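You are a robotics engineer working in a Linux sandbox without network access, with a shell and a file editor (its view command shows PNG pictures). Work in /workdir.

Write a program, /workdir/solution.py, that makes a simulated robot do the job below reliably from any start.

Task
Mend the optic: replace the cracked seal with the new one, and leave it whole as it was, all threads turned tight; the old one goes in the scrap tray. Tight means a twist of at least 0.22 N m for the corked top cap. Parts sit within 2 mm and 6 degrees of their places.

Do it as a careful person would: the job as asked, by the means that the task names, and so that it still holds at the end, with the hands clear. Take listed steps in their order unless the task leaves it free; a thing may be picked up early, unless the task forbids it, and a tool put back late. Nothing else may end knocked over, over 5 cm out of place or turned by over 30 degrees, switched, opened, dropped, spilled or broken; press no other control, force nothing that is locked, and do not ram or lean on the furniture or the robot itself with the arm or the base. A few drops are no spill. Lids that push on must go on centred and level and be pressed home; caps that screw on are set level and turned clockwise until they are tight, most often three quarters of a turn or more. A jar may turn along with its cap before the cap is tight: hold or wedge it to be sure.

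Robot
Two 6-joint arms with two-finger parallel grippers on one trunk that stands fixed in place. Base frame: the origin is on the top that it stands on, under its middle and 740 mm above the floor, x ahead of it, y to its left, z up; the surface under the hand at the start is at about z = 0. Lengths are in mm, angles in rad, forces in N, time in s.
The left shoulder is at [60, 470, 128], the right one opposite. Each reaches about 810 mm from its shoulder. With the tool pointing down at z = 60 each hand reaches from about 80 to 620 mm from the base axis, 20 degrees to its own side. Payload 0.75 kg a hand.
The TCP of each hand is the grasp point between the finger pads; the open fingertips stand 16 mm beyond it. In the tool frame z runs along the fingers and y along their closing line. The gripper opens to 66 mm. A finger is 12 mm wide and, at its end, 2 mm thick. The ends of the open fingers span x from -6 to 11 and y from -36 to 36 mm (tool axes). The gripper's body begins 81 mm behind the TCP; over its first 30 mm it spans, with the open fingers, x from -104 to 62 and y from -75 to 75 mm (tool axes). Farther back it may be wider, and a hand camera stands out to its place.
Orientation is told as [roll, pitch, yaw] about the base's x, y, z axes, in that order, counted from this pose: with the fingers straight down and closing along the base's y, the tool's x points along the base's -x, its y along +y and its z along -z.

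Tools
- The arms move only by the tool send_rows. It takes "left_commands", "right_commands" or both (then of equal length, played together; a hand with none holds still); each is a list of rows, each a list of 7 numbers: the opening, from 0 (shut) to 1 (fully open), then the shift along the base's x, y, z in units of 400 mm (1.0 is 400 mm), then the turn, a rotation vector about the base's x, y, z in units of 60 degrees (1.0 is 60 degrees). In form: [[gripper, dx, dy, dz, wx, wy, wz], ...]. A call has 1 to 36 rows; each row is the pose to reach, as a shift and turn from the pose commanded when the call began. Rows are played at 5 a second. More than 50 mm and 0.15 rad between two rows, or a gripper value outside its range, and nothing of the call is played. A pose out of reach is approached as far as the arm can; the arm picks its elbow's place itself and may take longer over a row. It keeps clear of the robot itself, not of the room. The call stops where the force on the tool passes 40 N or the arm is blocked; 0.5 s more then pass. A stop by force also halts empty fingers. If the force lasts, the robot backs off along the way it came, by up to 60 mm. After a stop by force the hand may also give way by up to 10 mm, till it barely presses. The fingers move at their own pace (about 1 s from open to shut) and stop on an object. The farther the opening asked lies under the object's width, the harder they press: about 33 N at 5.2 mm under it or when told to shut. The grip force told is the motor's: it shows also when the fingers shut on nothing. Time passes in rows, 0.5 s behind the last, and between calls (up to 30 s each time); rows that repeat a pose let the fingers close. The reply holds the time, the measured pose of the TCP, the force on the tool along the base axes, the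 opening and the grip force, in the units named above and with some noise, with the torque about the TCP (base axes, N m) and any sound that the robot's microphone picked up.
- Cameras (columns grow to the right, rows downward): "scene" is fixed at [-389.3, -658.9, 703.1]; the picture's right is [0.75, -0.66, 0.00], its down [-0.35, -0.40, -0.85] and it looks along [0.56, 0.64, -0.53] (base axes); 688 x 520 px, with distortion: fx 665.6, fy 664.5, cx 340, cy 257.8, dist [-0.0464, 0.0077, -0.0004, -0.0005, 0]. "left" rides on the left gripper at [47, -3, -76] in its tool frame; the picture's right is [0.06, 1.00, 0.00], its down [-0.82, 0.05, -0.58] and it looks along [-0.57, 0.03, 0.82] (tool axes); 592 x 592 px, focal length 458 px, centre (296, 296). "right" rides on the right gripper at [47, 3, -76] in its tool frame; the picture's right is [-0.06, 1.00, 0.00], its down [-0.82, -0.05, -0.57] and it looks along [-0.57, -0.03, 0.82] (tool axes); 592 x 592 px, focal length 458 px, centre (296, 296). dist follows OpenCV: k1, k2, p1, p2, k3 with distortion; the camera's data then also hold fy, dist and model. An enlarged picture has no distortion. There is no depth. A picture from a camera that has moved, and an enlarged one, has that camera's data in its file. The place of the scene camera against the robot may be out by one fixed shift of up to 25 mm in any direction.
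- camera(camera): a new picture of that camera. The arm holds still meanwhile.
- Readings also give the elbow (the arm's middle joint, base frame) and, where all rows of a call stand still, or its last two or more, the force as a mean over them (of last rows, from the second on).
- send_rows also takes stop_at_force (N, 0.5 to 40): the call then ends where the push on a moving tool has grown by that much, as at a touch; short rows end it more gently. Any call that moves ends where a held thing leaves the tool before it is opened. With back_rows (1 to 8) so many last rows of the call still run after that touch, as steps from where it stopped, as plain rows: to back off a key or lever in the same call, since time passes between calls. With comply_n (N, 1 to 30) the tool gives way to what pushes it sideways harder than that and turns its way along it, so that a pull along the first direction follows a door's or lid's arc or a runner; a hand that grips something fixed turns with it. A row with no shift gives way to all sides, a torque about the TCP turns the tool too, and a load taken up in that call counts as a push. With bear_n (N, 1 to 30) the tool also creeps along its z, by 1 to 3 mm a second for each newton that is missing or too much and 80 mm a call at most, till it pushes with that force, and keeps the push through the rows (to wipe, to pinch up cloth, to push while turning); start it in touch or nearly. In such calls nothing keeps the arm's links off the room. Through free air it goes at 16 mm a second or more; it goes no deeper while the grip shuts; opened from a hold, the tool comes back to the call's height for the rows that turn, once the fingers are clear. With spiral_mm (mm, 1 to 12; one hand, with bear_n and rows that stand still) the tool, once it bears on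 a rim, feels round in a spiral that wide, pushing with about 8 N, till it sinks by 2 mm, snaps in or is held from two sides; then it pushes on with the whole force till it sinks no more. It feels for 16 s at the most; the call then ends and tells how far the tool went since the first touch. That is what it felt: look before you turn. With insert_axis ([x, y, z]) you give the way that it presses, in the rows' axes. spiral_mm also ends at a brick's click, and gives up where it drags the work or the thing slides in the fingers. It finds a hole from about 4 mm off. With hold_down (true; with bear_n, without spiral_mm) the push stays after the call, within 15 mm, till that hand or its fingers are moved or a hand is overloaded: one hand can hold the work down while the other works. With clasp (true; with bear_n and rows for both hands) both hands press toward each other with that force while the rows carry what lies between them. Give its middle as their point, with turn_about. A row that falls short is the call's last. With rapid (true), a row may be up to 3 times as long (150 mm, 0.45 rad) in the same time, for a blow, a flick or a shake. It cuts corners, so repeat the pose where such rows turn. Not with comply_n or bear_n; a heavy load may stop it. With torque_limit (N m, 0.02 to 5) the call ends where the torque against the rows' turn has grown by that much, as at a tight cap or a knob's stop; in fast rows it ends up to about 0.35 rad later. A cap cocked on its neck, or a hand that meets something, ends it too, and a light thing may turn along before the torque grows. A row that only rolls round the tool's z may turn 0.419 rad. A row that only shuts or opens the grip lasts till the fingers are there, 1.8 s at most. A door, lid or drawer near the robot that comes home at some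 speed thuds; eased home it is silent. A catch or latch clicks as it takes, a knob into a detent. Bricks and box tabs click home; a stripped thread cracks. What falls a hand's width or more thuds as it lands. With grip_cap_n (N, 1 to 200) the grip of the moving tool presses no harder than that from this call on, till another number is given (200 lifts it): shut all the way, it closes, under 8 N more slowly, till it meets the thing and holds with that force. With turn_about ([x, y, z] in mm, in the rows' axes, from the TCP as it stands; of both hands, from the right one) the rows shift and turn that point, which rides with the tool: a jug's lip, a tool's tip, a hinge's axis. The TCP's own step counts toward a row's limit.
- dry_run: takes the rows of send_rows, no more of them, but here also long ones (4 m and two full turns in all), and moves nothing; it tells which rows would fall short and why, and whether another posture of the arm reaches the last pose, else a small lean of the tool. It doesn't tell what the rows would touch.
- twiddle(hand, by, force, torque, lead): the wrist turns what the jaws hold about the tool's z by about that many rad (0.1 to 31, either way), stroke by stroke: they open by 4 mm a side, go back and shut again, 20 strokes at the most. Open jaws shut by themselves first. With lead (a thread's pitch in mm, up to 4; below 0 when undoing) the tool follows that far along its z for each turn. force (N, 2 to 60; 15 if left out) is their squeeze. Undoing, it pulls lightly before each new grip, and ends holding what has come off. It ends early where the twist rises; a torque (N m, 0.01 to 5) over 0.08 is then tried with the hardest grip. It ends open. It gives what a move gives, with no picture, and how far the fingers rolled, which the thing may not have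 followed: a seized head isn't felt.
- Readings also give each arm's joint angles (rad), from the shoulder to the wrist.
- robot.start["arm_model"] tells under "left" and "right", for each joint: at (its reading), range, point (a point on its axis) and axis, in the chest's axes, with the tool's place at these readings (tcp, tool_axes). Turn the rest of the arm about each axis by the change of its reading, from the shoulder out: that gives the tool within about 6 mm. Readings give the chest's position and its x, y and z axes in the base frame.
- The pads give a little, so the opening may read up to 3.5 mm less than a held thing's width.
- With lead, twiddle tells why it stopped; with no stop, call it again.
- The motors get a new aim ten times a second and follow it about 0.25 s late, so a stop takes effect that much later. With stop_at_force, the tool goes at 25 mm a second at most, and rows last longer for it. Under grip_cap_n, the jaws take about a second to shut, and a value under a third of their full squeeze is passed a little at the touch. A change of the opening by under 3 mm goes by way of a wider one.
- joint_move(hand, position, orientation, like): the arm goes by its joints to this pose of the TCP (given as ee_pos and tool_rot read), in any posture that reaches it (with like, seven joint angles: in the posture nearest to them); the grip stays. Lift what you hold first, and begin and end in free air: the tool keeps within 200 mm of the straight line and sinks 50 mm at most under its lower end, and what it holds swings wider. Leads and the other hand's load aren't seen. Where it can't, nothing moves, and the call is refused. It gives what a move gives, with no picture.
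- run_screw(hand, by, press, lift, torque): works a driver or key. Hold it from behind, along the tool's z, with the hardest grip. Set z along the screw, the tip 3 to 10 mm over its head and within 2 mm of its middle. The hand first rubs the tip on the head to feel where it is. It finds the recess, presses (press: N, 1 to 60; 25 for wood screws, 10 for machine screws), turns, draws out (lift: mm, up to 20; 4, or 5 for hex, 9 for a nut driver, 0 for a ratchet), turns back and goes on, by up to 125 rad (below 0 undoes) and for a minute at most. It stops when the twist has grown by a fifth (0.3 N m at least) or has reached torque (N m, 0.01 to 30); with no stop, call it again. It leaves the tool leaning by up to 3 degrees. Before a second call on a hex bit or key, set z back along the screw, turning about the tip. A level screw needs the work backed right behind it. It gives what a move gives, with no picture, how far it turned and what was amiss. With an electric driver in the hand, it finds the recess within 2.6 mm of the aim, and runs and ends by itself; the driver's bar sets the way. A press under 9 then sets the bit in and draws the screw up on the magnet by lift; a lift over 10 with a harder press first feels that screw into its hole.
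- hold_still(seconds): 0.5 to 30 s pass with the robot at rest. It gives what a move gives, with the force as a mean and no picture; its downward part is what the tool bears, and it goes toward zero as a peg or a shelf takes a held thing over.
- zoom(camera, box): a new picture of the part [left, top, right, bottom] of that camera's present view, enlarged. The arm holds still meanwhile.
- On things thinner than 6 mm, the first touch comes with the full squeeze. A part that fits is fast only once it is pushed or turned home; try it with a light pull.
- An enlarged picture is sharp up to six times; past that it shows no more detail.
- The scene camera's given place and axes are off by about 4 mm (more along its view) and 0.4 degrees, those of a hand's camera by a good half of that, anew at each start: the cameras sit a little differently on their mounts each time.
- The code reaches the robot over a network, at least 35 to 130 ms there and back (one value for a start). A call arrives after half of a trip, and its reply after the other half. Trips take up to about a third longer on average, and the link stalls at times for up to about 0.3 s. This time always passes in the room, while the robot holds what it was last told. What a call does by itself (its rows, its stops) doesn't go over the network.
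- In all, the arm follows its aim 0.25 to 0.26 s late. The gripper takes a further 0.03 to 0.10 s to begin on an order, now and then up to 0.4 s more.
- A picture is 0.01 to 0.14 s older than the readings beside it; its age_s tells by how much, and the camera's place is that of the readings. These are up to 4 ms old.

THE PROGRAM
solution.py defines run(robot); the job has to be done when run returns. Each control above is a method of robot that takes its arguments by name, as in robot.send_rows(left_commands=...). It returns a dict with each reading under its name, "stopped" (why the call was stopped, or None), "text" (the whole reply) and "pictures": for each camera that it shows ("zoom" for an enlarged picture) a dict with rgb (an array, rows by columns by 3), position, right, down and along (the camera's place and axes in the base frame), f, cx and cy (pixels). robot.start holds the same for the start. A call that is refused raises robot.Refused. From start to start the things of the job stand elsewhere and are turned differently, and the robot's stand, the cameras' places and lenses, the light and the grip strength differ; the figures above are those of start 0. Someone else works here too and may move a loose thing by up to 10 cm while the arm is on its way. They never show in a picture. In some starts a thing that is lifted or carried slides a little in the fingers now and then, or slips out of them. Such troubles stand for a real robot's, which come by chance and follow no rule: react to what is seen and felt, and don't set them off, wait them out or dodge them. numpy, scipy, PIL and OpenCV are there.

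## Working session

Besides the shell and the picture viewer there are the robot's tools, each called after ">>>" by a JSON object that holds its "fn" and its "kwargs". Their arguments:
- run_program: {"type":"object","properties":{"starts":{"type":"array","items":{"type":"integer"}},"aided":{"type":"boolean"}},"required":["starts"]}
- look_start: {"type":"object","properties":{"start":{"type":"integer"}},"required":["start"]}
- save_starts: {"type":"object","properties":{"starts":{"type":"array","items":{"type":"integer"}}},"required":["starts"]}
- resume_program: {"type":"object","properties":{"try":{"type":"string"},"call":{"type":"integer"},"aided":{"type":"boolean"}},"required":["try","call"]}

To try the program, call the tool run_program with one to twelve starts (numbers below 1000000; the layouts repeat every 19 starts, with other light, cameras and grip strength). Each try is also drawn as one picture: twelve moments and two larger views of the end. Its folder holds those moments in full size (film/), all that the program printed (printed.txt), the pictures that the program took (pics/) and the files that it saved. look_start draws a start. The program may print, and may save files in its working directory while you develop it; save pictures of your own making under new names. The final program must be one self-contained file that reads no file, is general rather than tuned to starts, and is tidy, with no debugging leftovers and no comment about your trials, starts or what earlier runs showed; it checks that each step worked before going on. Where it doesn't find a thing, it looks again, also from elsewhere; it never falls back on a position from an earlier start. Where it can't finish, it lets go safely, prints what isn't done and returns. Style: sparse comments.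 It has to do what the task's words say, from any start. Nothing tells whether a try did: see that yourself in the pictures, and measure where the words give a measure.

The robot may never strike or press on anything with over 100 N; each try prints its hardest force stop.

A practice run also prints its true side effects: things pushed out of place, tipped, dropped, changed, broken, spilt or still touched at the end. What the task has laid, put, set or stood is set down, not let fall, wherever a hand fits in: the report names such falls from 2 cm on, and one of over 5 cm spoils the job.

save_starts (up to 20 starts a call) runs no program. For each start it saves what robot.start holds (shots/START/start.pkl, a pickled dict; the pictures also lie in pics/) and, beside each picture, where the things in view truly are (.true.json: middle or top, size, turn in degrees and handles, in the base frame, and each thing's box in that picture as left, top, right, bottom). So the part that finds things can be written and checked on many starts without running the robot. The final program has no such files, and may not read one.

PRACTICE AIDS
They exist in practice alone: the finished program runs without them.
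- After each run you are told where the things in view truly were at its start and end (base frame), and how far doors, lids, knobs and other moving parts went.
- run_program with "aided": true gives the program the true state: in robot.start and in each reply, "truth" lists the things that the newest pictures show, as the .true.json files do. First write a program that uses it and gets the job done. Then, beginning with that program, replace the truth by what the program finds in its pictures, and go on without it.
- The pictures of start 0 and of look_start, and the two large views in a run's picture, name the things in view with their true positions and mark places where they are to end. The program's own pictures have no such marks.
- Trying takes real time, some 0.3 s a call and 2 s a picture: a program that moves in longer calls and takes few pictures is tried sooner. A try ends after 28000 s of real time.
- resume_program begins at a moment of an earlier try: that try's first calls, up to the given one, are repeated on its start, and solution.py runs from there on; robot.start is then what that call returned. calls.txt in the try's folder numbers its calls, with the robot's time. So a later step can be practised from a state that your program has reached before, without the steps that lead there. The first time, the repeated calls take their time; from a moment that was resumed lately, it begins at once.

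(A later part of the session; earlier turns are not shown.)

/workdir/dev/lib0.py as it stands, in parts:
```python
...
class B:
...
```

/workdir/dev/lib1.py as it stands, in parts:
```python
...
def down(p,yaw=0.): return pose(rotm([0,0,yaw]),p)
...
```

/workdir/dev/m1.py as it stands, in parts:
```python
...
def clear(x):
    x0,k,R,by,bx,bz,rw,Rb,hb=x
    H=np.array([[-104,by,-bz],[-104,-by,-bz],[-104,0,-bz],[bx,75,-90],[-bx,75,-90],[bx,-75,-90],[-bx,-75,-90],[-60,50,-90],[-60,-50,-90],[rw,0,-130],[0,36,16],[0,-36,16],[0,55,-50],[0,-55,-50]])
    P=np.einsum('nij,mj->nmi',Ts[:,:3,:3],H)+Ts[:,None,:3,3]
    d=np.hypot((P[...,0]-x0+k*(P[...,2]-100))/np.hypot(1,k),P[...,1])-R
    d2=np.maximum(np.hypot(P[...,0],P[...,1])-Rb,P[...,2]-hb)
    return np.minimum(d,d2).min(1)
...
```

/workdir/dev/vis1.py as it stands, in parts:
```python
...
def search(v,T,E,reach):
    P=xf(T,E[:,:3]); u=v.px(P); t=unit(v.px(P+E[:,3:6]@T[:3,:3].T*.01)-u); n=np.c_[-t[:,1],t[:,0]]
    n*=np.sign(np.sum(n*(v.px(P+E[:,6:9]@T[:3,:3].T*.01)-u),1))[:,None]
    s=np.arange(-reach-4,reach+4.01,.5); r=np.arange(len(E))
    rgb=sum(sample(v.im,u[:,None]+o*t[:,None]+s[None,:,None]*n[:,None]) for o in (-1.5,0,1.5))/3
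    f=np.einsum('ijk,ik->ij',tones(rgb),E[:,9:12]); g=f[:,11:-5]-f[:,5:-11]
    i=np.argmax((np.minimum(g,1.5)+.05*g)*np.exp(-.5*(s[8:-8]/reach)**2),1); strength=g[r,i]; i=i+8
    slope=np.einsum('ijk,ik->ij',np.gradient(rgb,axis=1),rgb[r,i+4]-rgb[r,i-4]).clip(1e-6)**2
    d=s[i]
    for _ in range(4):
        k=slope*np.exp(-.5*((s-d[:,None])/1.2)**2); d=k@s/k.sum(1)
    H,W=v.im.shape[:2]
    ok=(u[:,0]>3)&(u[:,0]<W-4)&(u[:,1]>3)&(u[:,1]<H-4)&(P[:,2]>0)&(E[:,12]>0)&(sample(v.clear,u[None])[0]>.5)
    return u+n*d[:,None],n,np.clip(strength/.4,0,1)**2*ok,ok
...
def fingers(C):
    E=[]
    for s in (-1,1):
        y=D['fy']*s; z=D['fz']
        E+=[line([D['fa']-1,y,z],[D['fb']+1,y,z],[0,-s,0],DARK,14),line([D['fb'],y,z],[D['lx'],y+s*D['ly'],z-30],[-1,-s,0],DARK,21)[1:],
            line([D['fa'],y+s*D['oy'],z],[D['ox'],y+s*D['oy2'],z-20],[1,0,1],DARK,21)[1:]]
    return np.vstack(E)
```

View /workdir/dev/m.png

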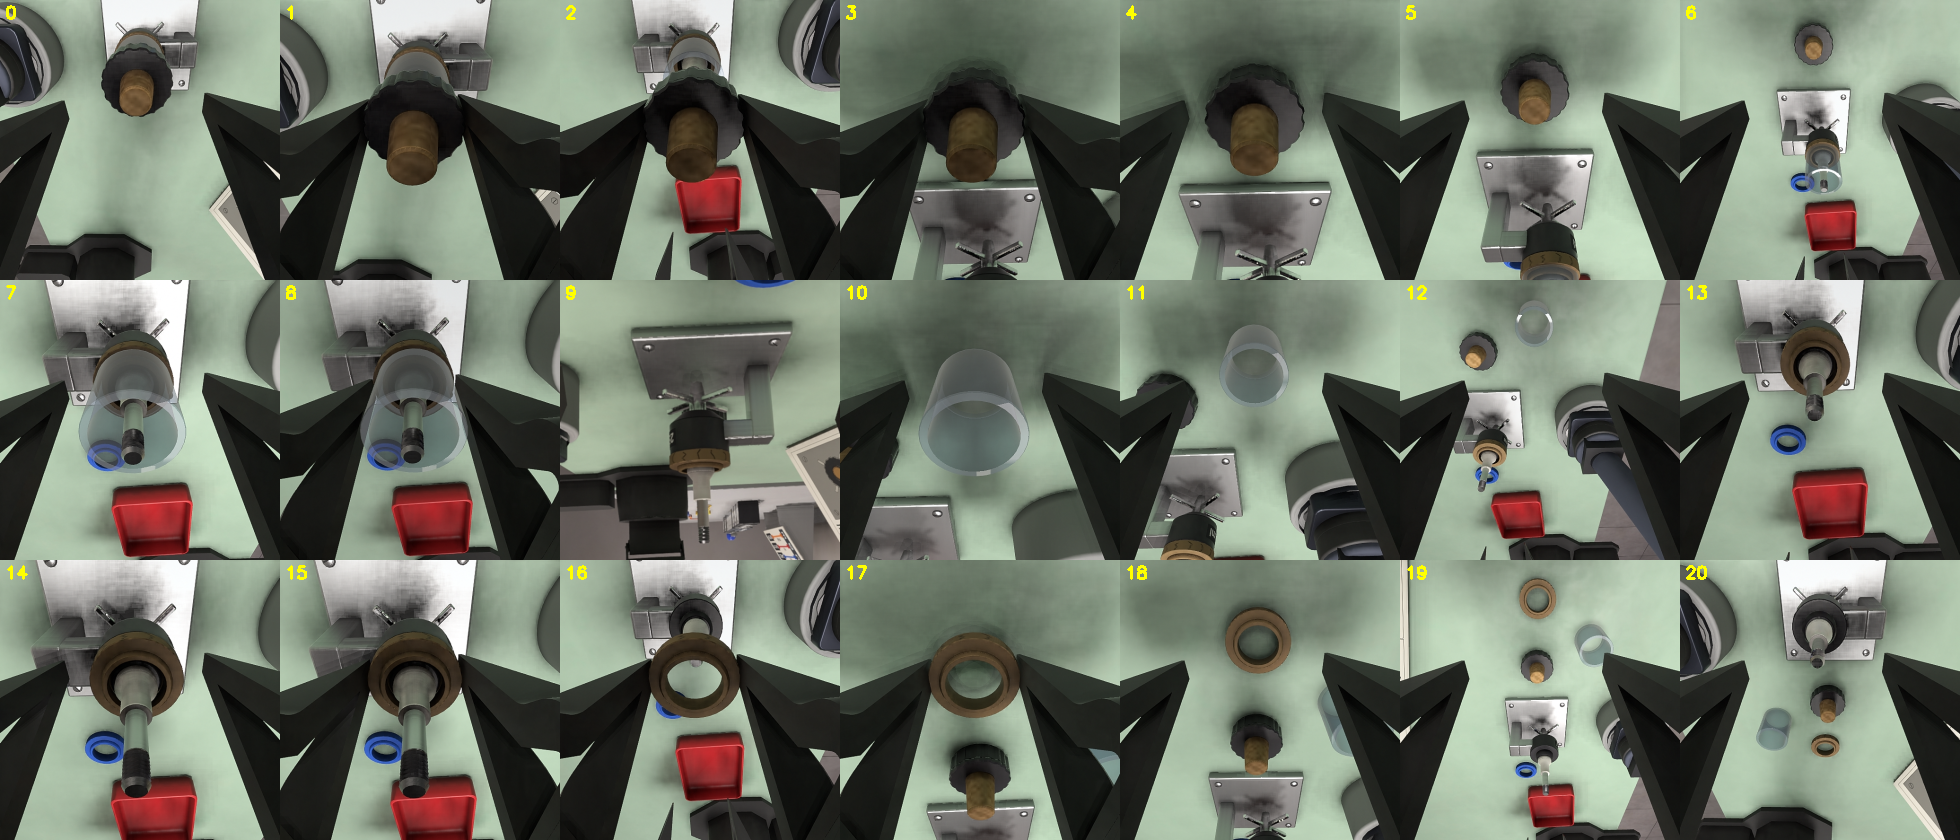

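```bash
cd /workdir; mkdir -p src; cat > src/a_vision.py <<'E'
"""Mend the spirit optic: cap, tube and cracked seal come off; new seal, tube and cap go on.

The hand cameras measure everything by fitting edge models. Each fit also refines the joint
offsets of the arm, so that poses can be told in the true frame. Lengths are in mm.
"""
import cv2
import numpy as np
from scipy.spatial.transform import Rotation

inv = np.linalg.inv
norm = np.linalg.norm
DOWN = np.diag([-1., 1., -1.])


# Geometry

def spin(rotvec):
    return Rotation.from_rotvec(rotvec).as_matrix()


def unit(v):
    return v / norm(v, axis=-1, keepdims=True)


def wrap(angle):
    return (angle + np.pi) % (2 * np.pi) - np.pi


def pose(R=np.eye(3), p=(0, 0, 0)):
    T = np.eye(4)
    T[:3, :3], T[:3, 3] = R, p
    return T


def pose_of_axes(axes, p):
    return pose(Rotation.from_matrix(np.array(axes).T).as_matrix(), p)


def upright(p, yaw=0.):
    return pose(spin([0, 0, yaw]), p)


def heading(T):
    return np.arctan2(-T[0, 1], T[1, 1])


def lean(T):
    return np.arccos(np.clip(T[2, 2], -1, 1))


def carry(T, points):
    return np.asarray(points, float) @ T[:3, :3].T + T[:3, 3]


def diff(A, B):
    return np.r_[A[:3, 3] - B[:3, 3], Rotation.from_matrix(A[:3, :3] @ B[:3, :3].T).as_rotvec()]


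def shifted(T, d):
    return pose(spin(d[3:]) @ T[:3, :3], T[:3, 3] + d[:3])


def raised(T, dz):
    return pose(p=(0, 0, dz)) @ T


def apart(A, B):
    return norm(A[:2, 3] - B[:2, 3])


def circle(r, z, n=12):
    a = np.arange(n) * 2 * np.pi / n
    return np.c_[r * np.cos(a), r * np.sin(a), np.full(n, z)]


def disc(radius):
    return cv2.getStructuringElement(cv2.MORPH_ELLIPSE, (2 * radius + 1,) * 2)


# Pictures

def tones(rgb):
    """Brightness, greenness and warmth, on a log scale."""
    a = np.log(rgb + 8)
    return np.stack([a.mean(-1), a[..., 1] - (a[..., 0] + a[..., 2]) / 2, a[..., 0] - a[..., 2]], -1)


def sample(image, u):
    u = u.astype(np.float32)
    return cv2.remap(image, u[..., 0], u[..., 1], cv2.INTER_LINEAR)


def colour_maps(image):
    t = tones(cv2.GaussianBlur(image, (0, 0), 1))
    bright = t[t[..., 0] >= np.median(t[..., 0])]
    table = np.median(bright[bright[:, 1] > np.percentile(bright[:, 1], 95) - .05], 0)
    light, green, warm = np.moveaxis(t - table, -1, 0)
    maps = {'table': (green > -.05) & (abs(warm) < .2) & (light > -1.1),
            'red': (green < -.35) & (warm > .4),
            'brown': (green > -.3) & (warm > .3),
            'blue': warm < -.55,
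            'dark': (light < -.7) & (abs(warm) < .4),
            'glass': (green < -.035) & (warm < -.06) & (warm > -.45) & (light > -.8)}
    maps['pale'] = ~maps['table'] & (light > -.8) & (abs(warm) < .3)
    return {name: m.astype(np.float32) for name, m in maps.items()}


class View:
    """A hand camera's picture with the joint readings at which it was taken."""

    def __init__(self, arm, picture):
        self.arm = arm
        self.q = arm.ik(arm.camera_pose(picture) @ inv(arm.nominal_mount), arm.q)
        self.f = picture['f']
        self.centre = np.array([picture['cx'], picture['cy']]) - .5
        self.image = cv2.GaussianBlur(picture['rgb'].astype(np.float32), (0, 0), .7)
        self.colours = colour_maps(self.image)
        self.clear = np.ones(self.image.shape[:2], np.float32)

    @property
    def pose(self):
        return self.arm.fk(self.q + self.arm.offset) @ self.arm.mount

    def pixels(self, points):
        return self.f * points[..., :2] / np.maximum(points[..., 2:], 1) + self.centre

    def hide(self, points):
        """Mask what lies behind these points of the tool frame."""
        u = self.pixels(carry(inv(self.arm.mount), points))
        cv2.fillConvexPoly(self.clear, cv2.convexHull(u.astype(np.int32)), 0.)

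    def colour_at(self, name, points):
        image = self.clear if name == 'any' else self.colours[name] * self.clear
        return sample(image, self.pixels(carry(inv(self.pose), points)))

    def candidates(self, probes, grid, least=.15):
        """The grid points at which a pattern of coloured probe points matches best."""
        score = np.ones(grid.shape[:2])
        for name, points, weight in probes:
            score *= 1 - weight + weight * np.mean([self.colour_at(name, grid + p) for p in points], 0)
        score = cv2.GaussianBlur(score, (0, 0), 1)
        found = []
        while len(found) < 3 and score.max() > least:
            found.append(grid.reshape(-1, 3)[score.argmax()])
            score[norm(grid - found[-1], axis=-1) < 40] = 0
        return found


# Edge models. A row holds a point, its tangent, its outward normal, the mix of tones that rises
# outward there, and whether it is in sight from the eye.

DARK = np.array([2., 0, 0])
METAL = np.array([0, 10., 0])
BROWN = np.array([0, 1.5, -3.])
BLUE = np.array([0, 0, 3.])
GLASS = np.array([0, 8., 8.])
RED = np.array([0, 2., -.5])


def ring(r, z, tone, eye, side=0, n=48):
    P, N = circle(r, z, n), circle(1, 0, n)
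    return np.c_[P, -N[:, 1], N[:, 0], N[:, 2], N, np.tile(tone, (n, 1)), np.sum((eye - P) * N, 1) * side >= 0]


def line(a, b, normal, tone, n, seen=True):
    a, b = np.array(a, float), np.array(b, float)
    t = (np.arange(n)[:, None] + .5) / n
    return np.c_[a + t * (b - a), np.tile(np.r_[unit(b - a), normal, tone, seen], (n, 1))]


def outline(r0, z0, r1, z1, tone, eye, n, flank):
    side = 1 if eye[2] > z0 else -1
    edges = [ring(r0, z0, tone, eye, side, n), ring(r1, z1, tone, eye, -1 if eye[2] > z1 else 1, n)]
    k = (r0 + (r1 - r0) * (eye[2] - z0) / (z1 - z0)) / norm(eye[:2])
    for sign in (-1, 1):
        a = np.arctan2(eye[1], eye[0]) + sign * np.arccos(np.clip(k, -1, 1))
        N = np.array([np.cos(a), np.sin(a), 0])
        edges.append(line(N * r0 + [0, 0, z0], N * r1 + [0, 0, z1], N, tone, flank, abs(k) < .95))
    return np.vstack(edges)


def bore(r, z0, z1, tone, eye):
    edges = np.vstack([ring(r, z0, -tone, eye), ring(r, z1, -tone, eye)])
    P = edges[:, :3]
    other_end = P + ((z0 + z1 - 2 * P[:, 2]) / (eye[2] - P[:, 2]))[:, None] * (eye - P)
    edges[:, 12] = norm(other_end[:, :2], axis=1) < r - .5
    return edges


def behind(edges, eye, solids):
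    """Hide the edges behind upright cylinders (x, radius, bottom, top)."""
    P = edges[:, :3]
    for x, r, z0, z1 in solids:
        for z in np.linspace(z0, z1, 6):
            t = (z - P[:, 2]) / (eye[2] - P[:, 2])
            Q = P + t[:, None] * (eye - P)
            edges[(z > P[:, 2] + .5) & (t < 1) & (np.hypot(Q[:, 0] - x, Q[:, 1]) < r), 12] = 0
    return edges


def cap_edges(eye):
    edges = np.vstack([outline(22, .5, 22.55, 14.7, DARK, eye, 72, 6),
                       outline(10.65, 14.7, 8.85, 39.2, BROWN, eye, 36, 6)])
    return behind(edges, eye, [(0, 8.5, 18, 39)])


def tube_edges(eye):
    return np.vstack([outline(20.1, 0, 20.1, 42, GLASS, eye, 64, 10), bore(16.85, 0, 42, GLASS, eye)])


def seal_edges(tone):
    return lambda eye: np.vstack([outline(21.6, -.2, 21.6, 7.3, tone, eye, 64, 2), bore(13.7, 0, 11, tone, eye)])


def tray_edges(eye):
    edges = []
    for N, out, side in (([1, 0, 0], 70, 42), ([-1, 0, 0], 70, 42), ([0, 1, 0], 50, 62), ([0, -1, 0], 50, 62)):
        N = np.array(N)
        middle = N * (out - 6) if eye @ N > out + .2 * eye[2] else N * out + [0, 0, 28]
        along = np.cross(N, [0, 0, side])
        edges.append(line(middle - along, middle + along, N, RED, 24))
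    return np.vstack(edges)


def optic_edges(seal, tube, cap, whole):
    """The fixed stand of the optic, as far as the parts on it leave it in sight."""
    def edges(eye):
        rows = [line([x, -51, 5.9], [x, 51, 5.9], [np.sign(x), 0, 0], METAL, 30) for x in (-38.85, 59.2)]
        rows += [line([-36, y, 5.9], [56, y, 5.9], [0, np.sign(y), 0], METAL, 30) for y in (-54.15, 54.15)]
        rows.append(ring(21, 47.4, DARK, eye, 1))
        solids = [(0, 19.5, 48, 70), (44, 15, 6, 60), (28, 14, 48, 60)]
        if seal:
            solids.append((0, 20, 70, 77))
        else:
            rows.append(ring(21.15, 69.7, DARK, eye, -1))
        if tube:
            solids.append((0, 20.3, 78, 120))
        else:
            rows.append(ring(9.95, 81.6, -DARK, eye))
            solids += [(0, 8, 86, 88), (0, 6, 88, 131)]
        if cap:
            solids += [(0, 21, 121, 137), (0, 8.5, 138, 159)]
        if whole:
            rows.append(cap_edges(eye - [0, 0, 120]) + 120 * np.eye(13)[2])
        return behind(np.vstack(rows), eye, solids)
    return edges


def finger_edges(eye):
    rows = []
    for s in (-1, 1):
        y = 32.9 * s
        rows += [line([8.5, y, 16], [.1, y, 16], [0, -s, 0], DARK, 14),
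                 line([-.9, y, 16], [-5.95, y, -14], [-1, -s, 0], DARK, 21)[1:],
                 line([9.45, y, 16], [14.05, y + 6.65 * s, -4], [1, 0, 1], DARK, 21)[1:]]
    return np.vstack(rows)


def find_edges(view, T, edges, reach):
    """Search across each model edge; gives the pixels found, their normals, weights and visibility."""
    P = carry(T, edges[:, :3])
    u = view.pixels(P)
    tangent = unit(view.pixels(carry(T, edges[:, :3] + .01 * edges[:, 3:6])) - u + 1e-12)
    normal = np.c_[-tangent[:, 1], tangent[:, 0]]
    normal *= np.sign(np.sum(normal * (view.pixels(carry(T, edges[:, :3] + .01 * edges[:, 6:9])) - u), 1))[:, None]
    s = np.arange(-reach - 4, reach + 4.01, .5)
    across = u[:, None] + s[None, :, None] * normal[:, None]
    rgb = sum(sample(view.image, across + o * tangent[:, None]) for o in (-1.5, 0, 1.5)) / 3
    level = np.einsum('ijk,ik->ij', tones(rgb), edges[:, 9:12])
    rise = (level[:, 11:-5] - level[:, 5:-11]) * (sample(view.clear, across) > .99)[:, 8:-8]
    best = np.argmax((np.minimum(rise, 1.5) + .05 * rise) * np.exp(-.5 * (s[8:-8] / reach) ** 2), 1)
    rows = np.arange(len(edges))
    strength = np.clip(rise[rows, best] / .4, 0, 1) ** 2
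    step = rgb[rows, best + 12] - rgb[rows, best + 4]
    slope = np.einsum('ijk,ik->ij', np.gradient(rgb, axis=1), step).clip(1e-6) ** 2
    d = s[best + 8]
    for _ in range(4):
        k = slope * np.exp(-.5 * ((s - d[:, None]) / 1.2) ** 2)
        d = k @ s / k.sum(1)
    inside = np.all((u > 5) & (u < np.array(view.clear.shape[::-1]) - 6), 1)
    seen = inside & (P[:, 2] > 1) & (edges[:, 12] > 0) & (sample(view.clear, u[None])[0] > .5)
    return u + normal * d[:, None], normal, strength * seen, seen


def fit(view, guess, model, sigma, reach=20, pivot=(0, 0, 0)):
    """Fit a model's pose in the camera frame; gives it, the share of edges matched, and its information."""
    T, x, prior = guess, np.zeros(6), 4 / np.square(sigma)
    for window in [r for r in (45, 30, 20, 12, 8, 5, 3, 3) if r <= reach]:
        edges = model(inv(T)[:3, 3])
        target, normal, weight, seen = find_edges(view, T, edges, window)
        for k in range(4):
            P = carry(T, edges[:, :3])
            depth = np.maximum(P[:, 2:], 1)
            miss = np.sum((target - view.pixels(P)) * normal, 1)
            pull = np.c_[normal, -np.sum(normal * P[:, :2], 1, keepdims=True) / depth] * view.f / depth @ guess[:3, :3]
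            J = np.c_[pull, np.cross(carry(inv(guess), P) - pivot - x[:3], pull)]
            w = weight / (1 + (miss / max(.8, window / (2 + 2 * k))) ** 2) ** 1.5
            info = J.T @ (J * w[:, None])
            x += np.linalg.solve(info + np.diag(prior), J.T @ (w * miss) - prior * x)
            R = spin(x[3:])
            T = guess @ pose(R, x[:3] + pivot - R @ pivot)
    score = np.sum((abs(miss) < 1.5) & (weight > .3)) / max(60, seen.sum())
    frame = np.kron(np.eye(2), R)
    return T, score, frame.T @ info @ frame / 4


E
cat > src/b_arm.py <<'E'
# The arms

JOINTS = [0, 1, 3, 4, 5, 6]
SHOULDER, WRIST = np.eye(6)[1], np.eye(6)[5]
FINGER = np.array([[-1.5, -.5, 16.5], [10, -.5, 16.5], [10, 2.5, 16.5], [15, 9, -4], [24, 32, -25],
                   [27, 30, -60], [-15, 30, -60], [-15, -.5, -60]])


class Slipped(Exception):
    """The held part has left the fingers."""


class Stuck(Exception):
    """A step can't be finished."""


class Arm:
    """An arm whose joints have unknown offsets, and friction that the commands must cross."""

    def __init__(self, robot, name, offset):
        model = robot.start['arm_model'][name]
        chest = np.array(robot.start['chest position'])
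        self.robot, self.name, self.offset = robot, name, offset
        self.zero = np.array(model['at'])[JOINTS]
        self.points = np.array(model['point'])[JOINTS] + chest
        self.axes = unit(np.array(model['axis'])[JOINTS])
        self.home = pose_of_axes(model['tool_axes'], model['tcp'] + chest)
        self.base = self.points[0, :2]
        self.side = np.sign(self.base[1])
        self.mount = self.nominal_mount = inv(self.home) @ self.camera_pose(robot.start['pictures'][name])
        self.opening, self.part, self.in_hand, self.parked = 1., None, None, False
        self.read(robot.start)
        self.command = self.fk(self.q + .6 * self.friction(self.q)[0])

    @staticmethod
    def camera_pose(picture):
        return pose_of_axes([picture['right'], picture['down'], picture['along']], picture['position'])

    def chain(self, q):
        """The tool's pose and its Jacobian."""
        R, t, axes, points = np.eye(3), np.zeros(3), [], []
        for axis, point, turn in zip(self.axes, self.points, spin(self.axes * (q - self.zero)[:, None])):
            axes.append(R @ axis)
            points.append(R @ point + t)
            R, t = R @ turn, t + R @ (point - turn @ point)
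        T = pose(R, t) @ self.home
        return T, np.vstack([np.cross(axes, T[:3, 3] - points).T, np.transpose(axes)])

    def fk(self, q):
        return self.chain(q)[0]

    def ik(self, goal, q):
        q = np.array(q, float)
        for _ in range(40):
            T, J = self.chain(q)
            step = np.linalg.solve(J, diff(goal, T))
            q[5] = wrap(q[5] + step[5])
            q[:5] += step[:5] / max(1, abs(step[:5]).max() / .3)
            if abs(step).max() < 1e-4:
                break
        return q

    @property
    def pose(self):
        return self.fk(self.q + self.offset)

    def joints(self, goal):
        """The readings at which the tool is truly at the goal, drawn in to what the arm can reach."""
        out = goal[:2, 3] - self.base
        goal = pose(p=np.r_[unit(out) * min(0, self.reach(goal[2, 3]) + 8 - norm(out)), 0]) @ goal
        q = self.ik(goal, self.q + self.offset) - self.offset
        q[5] = wrap(q[5])
        return q

    @staticmethod
    def reach(z):
        """How far out the tool gets when it points down."""
        return np.sqrt(595 ** 2 - (z + 75) ** 2)

    def reaches(self, p):
        out = p[:2] - self.base
        way = self.base + np.linspace(0, 1, 30)[:, None] * out
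        past_mast = np.hypot(np.maximum(way[:, 0], 0), way[:, 1]).min()
        return 150 < norm(out) < self.reach(p[2]) - 8 and past_mast > 55

    def bearing(self, p):
        """The yaw at which the last joint is in the middle of its range."""
        return np.arctan2(p[1] - self.base[1], p[0] - self.base[0])

    def read(self, reply):
        R = Rotation.from_euler('xyz', reply[self.name + '_tool_rot']).as_matrix() @ DOWN
        self.q = self.ik(pose(R, reply[self.name + '_ee_pos']), np.array(reply[self.name + '_joint angles'])[JOINTS])
        self.width = reply[self.name + '_width']
        self.twist = reply[self.name + '_moment'][2]

    def friction(self, q):
        """Middle and half-width of the band of commands within which each joint stays still."""
        sag = norm(self.fk(q)[:2, 3] - self.base) / 23
        return np.array([[0, -sag, -6, 0, 0, 0], [3.5, sag + 3, 9, 3.5, 4.5, 4]]) / 1000

    def rows(self, poses):
        steps = [diff(T, self.command) for T in poses]
        return {self.name + '_commands': [[self.opening, *map(float, np.r_[d[:3] / 400, d[3:] * 3 / np.pi])]
                                          for d in steps]}

    def play(self, poses, **options):
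        """Command these poses in turn; False if the call was stopped."""
        self.parked, fine = False, [self.command]
        for T in poses:
            start, d = fine[-1], diff(T, fine[-1])
            n = int(max(norm(d[:3]) / 48, norm(d[3:]) / .145)) + 1
            fine += [shifted(start, d * (k + 1) / n) for k in range(n)]
        for k in range(1, len(fine), 21):
            reply = self.robot.send_rows(**self.rows(fine[k:k + 21]), **options)
            self.read(reply)
            self.command = self.fk(self.q) if reply['stopped'] else fine[k:k + 21][-1]
            if self.part and self.width < 30:
                raise Slipped
            if reply['stopped']:
                return False
        return True

    def relax(self):
        return self.play([self.fk(self.q + self.friction(self.q)[0])])

    def follow(self, path):
        """Go through these readings, leading each joint by its friction, and learn from the miss."""
        start = q = self.q
        way, poses = np.zeros(6), []
        for aim in path:
            way, q = np.clip(way + (aim - q) / .003, -1, 1), aim
            middle, half = self.friction(q)
            poses.append(self.fk(q + middle + way * half))
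        if not self.play(poses + poses[-1:] * 2 + [self.fk(q + middle)]):
            return False
        moved = (abs(way) > .5) | (abs(self.q - start) > .004)
        self.command = self.fk(q + middle - .5 * moved * np.clip(q - self.q, -.04, .04))
        return True

    def route(self, goals, step=25):
        """Readings along straight lines through the goals; the last joint keeps within its range."""
        path = [self.q]
        for goal in goals:
            q, end = path[-1], self.joints(goal)
            start, turn = self.fk(q), (end - q) * WRIST
            d = diff(self.fk(end - turn), start)
            n = int(max(norm(d[:3]) / step, (norm(d[3:]) + norm(turn)) / .12)) + 1
            for k in range(1, n + 1):
                q = self.ik(shifted(start, d * k / n), q)
                path.append(q + turn * k / n)
        return path[1:]

    def move(self, *goals, step=25):
        return self.follow(self.route(goals, step))

    def goto(self, goal, tolerance=1., step=25):
        """Move, then trim the place with the wrist, which has the least friction."""
        for attempt in range(7):
            d = diff(goal, self.pose)
            if abs(d[2]) > 3 or norm(d[:2]) > max(4, tolerance) or norm(d[3:]) > .025:
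                self.move(goal, step=step)
            elif norm(d[:2]) > tolerance:
                J = self.chain(self.q + self.offset)[1]
                self.follow([self.q + np.r_[0, 0, 0, np.linalg.solve(J[:2, 3:5], d[:2]), 0]])
            else:
                return True
        return apart(goal, self.pose) < 2 * tolerance

    def swing(self, q, dz):
        """The turn of the shoulder alone that changes the height by dz."""
        return SHOULDER * dz / self.chain(q)[1][2, 1]

    def over(self, goal, dz):
        """The pose from which the shoulder alone lowers the tool by dz to the goal."""
        q = self.joints(goal) + self.offset
        return self.fk(q + self.swing(q, dz))

    def creep(self, z, push=7):
        """Go to height z by the shoulder alone; False if it is held up with the command `push` ahead."""
        q, start, asked = self.q, self.pose[2, 3], -2.
        way = np.sign(z - start)
        middle, half = self.friction(q)
        edge = q + middle + half * np.sign(self.swing(q, way))
        for _ in range(14):
            left, lag = way * (z - self.pose[2, 3]), asked - way * (self.pose[2, 3] - start)
            if left < .7 or lag > push - .5:
                break
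            asked += min(max(.7 * left, 1), push - lag, 8)
            if not self.play([self.fk(edge + self.swing(q, way * asked))] * 3):
                break
        self.relax()
        return way * (z - self.pose[2, 3]) < 1.5

    def roll(self, angle, dz=0., **options):
        """Turn the last joint alone, clockwise as seen from above, and go dz along the fingers."""
        n = int(abs(angle) / .13) + 1
        d = np.r_[self.command[:3, 2] * dz, self.command[:3, 2] * angle]
        poses = [shifted(self.command, d * (k + 1) / n) for k in range(n)]
        return self.play(poses + poses[-1:], **options)

    def close(self, force):
        self.opening = 0.
        self.play([self.command] * 2, grip_cap_n=force)

    def open(self, opening=1.):
        self.opening, self.part = opening, None
        self.play([self.command] * 2)

    def can_play(self, goals):
        """Whether the robot's own body leaves room for the way through these poses."""
        poses = [self.fk(self.joints(goal)) for goal in goals]
        return 'short' not in self.robot.dry_run(**self.rows(poses))['text']

    def picture(self):
        view = View(self, self.robot.camera(camera=self.name)['pictures'][self.name])
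        self.q = view.q
        return view

    def mask_fingers(self, view):
        for side in (-1, 1):
            view.hide((FINGER + [0, self.width / 2, 0]) * [1, side, 1])
        return view

    def calibrate_mount(self, views):
        """Find how the camera sits from where it sees the open fingers."""
        sigma = [5, 5, 5, .008, .008, .008]
        fits = [fit(view, raised(inv(self.nominal_mount), dz), finger_edges, sigma, 30, self.nominal_mount[:3, 3])
                for view in views for dz in (-5, 0, 5)]
        T, score, _ = max(fits, key=lambda result: result[1])
        if score > .6:
            self.mount = inv(T)


E
python - <<'E'
import pickle,numpy as np
st=pickle.load(open('/workdir/shots/0/start.pkl','rb')); print([k for k in st]); print(st['arm_model']['left'])
for z in (20,60,90,140,175,200,330): print(z,np.sqrt(595**2-(z+75)**2))
E
```

```text
['stopped', 'text', 'time', 'left_ee_pos', 'left_tool_rot', 'left_wrist_force', 'left_moment', 'left_width', 'left_finger_force', 'left_joint angles', 'left_elbow', 'right_ee_pos', 'right_tool_rot', 'right_wrist_force', 'right_moment', 'right_width', 'right_finger_force', 'right_joint angles', 'right_elbow', 'chest position', 'chest axes', 'pictures', 'arm_model']
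{'at': [1.05558, 0.40841, 0.0, 0.71332, 0.00017, 2.03121, 1.05453], 'range': [[-3.05433, 3.05433], [-1.81514, 1.22173], [0.0, 0.0], [0.03491, 3.10669], [-3.05433, 3.05433], [-1.8326, 2.19911], [-3.05433, 3.05433]], 'point': [[60.0, 470.0, -48.0], [60.0, 470.0, 0.0], [60.0, 470.0, 0.0], [145.6, 318.7, 251.7], [234.4, 161.9, 338.5], [278.8, 83.5, 381.9], [278.2, 84.6, 277.2]], 'axis': [[0.0, 0.0, -1.0], [0.8702, 0.4927, 0.0], [0.0, 0.0, 0.0], [0.8702, 0.4927, 0.0], [-0.4438, 0.784, -0.434], [0.8703, 0.4926, -0.0002], [0.0058, -0.0099, 0.9999]], 'slides': [False, False, False, False, False, False, False], 'tcp': [277.7, 85.5, 182.2], 'tool_axes': [[-1.0, 0.0004, 0.005], [0.0004, 1.0, 0.0099], [-0.005, 0.0099, -0.9999]]}
20 587.3670062235366
60 579.4825277780168
90 571.664237118258
140 554.7972602672079
175 539.9305510896749
200 527.6362383309167
330 435.88989435406734
```

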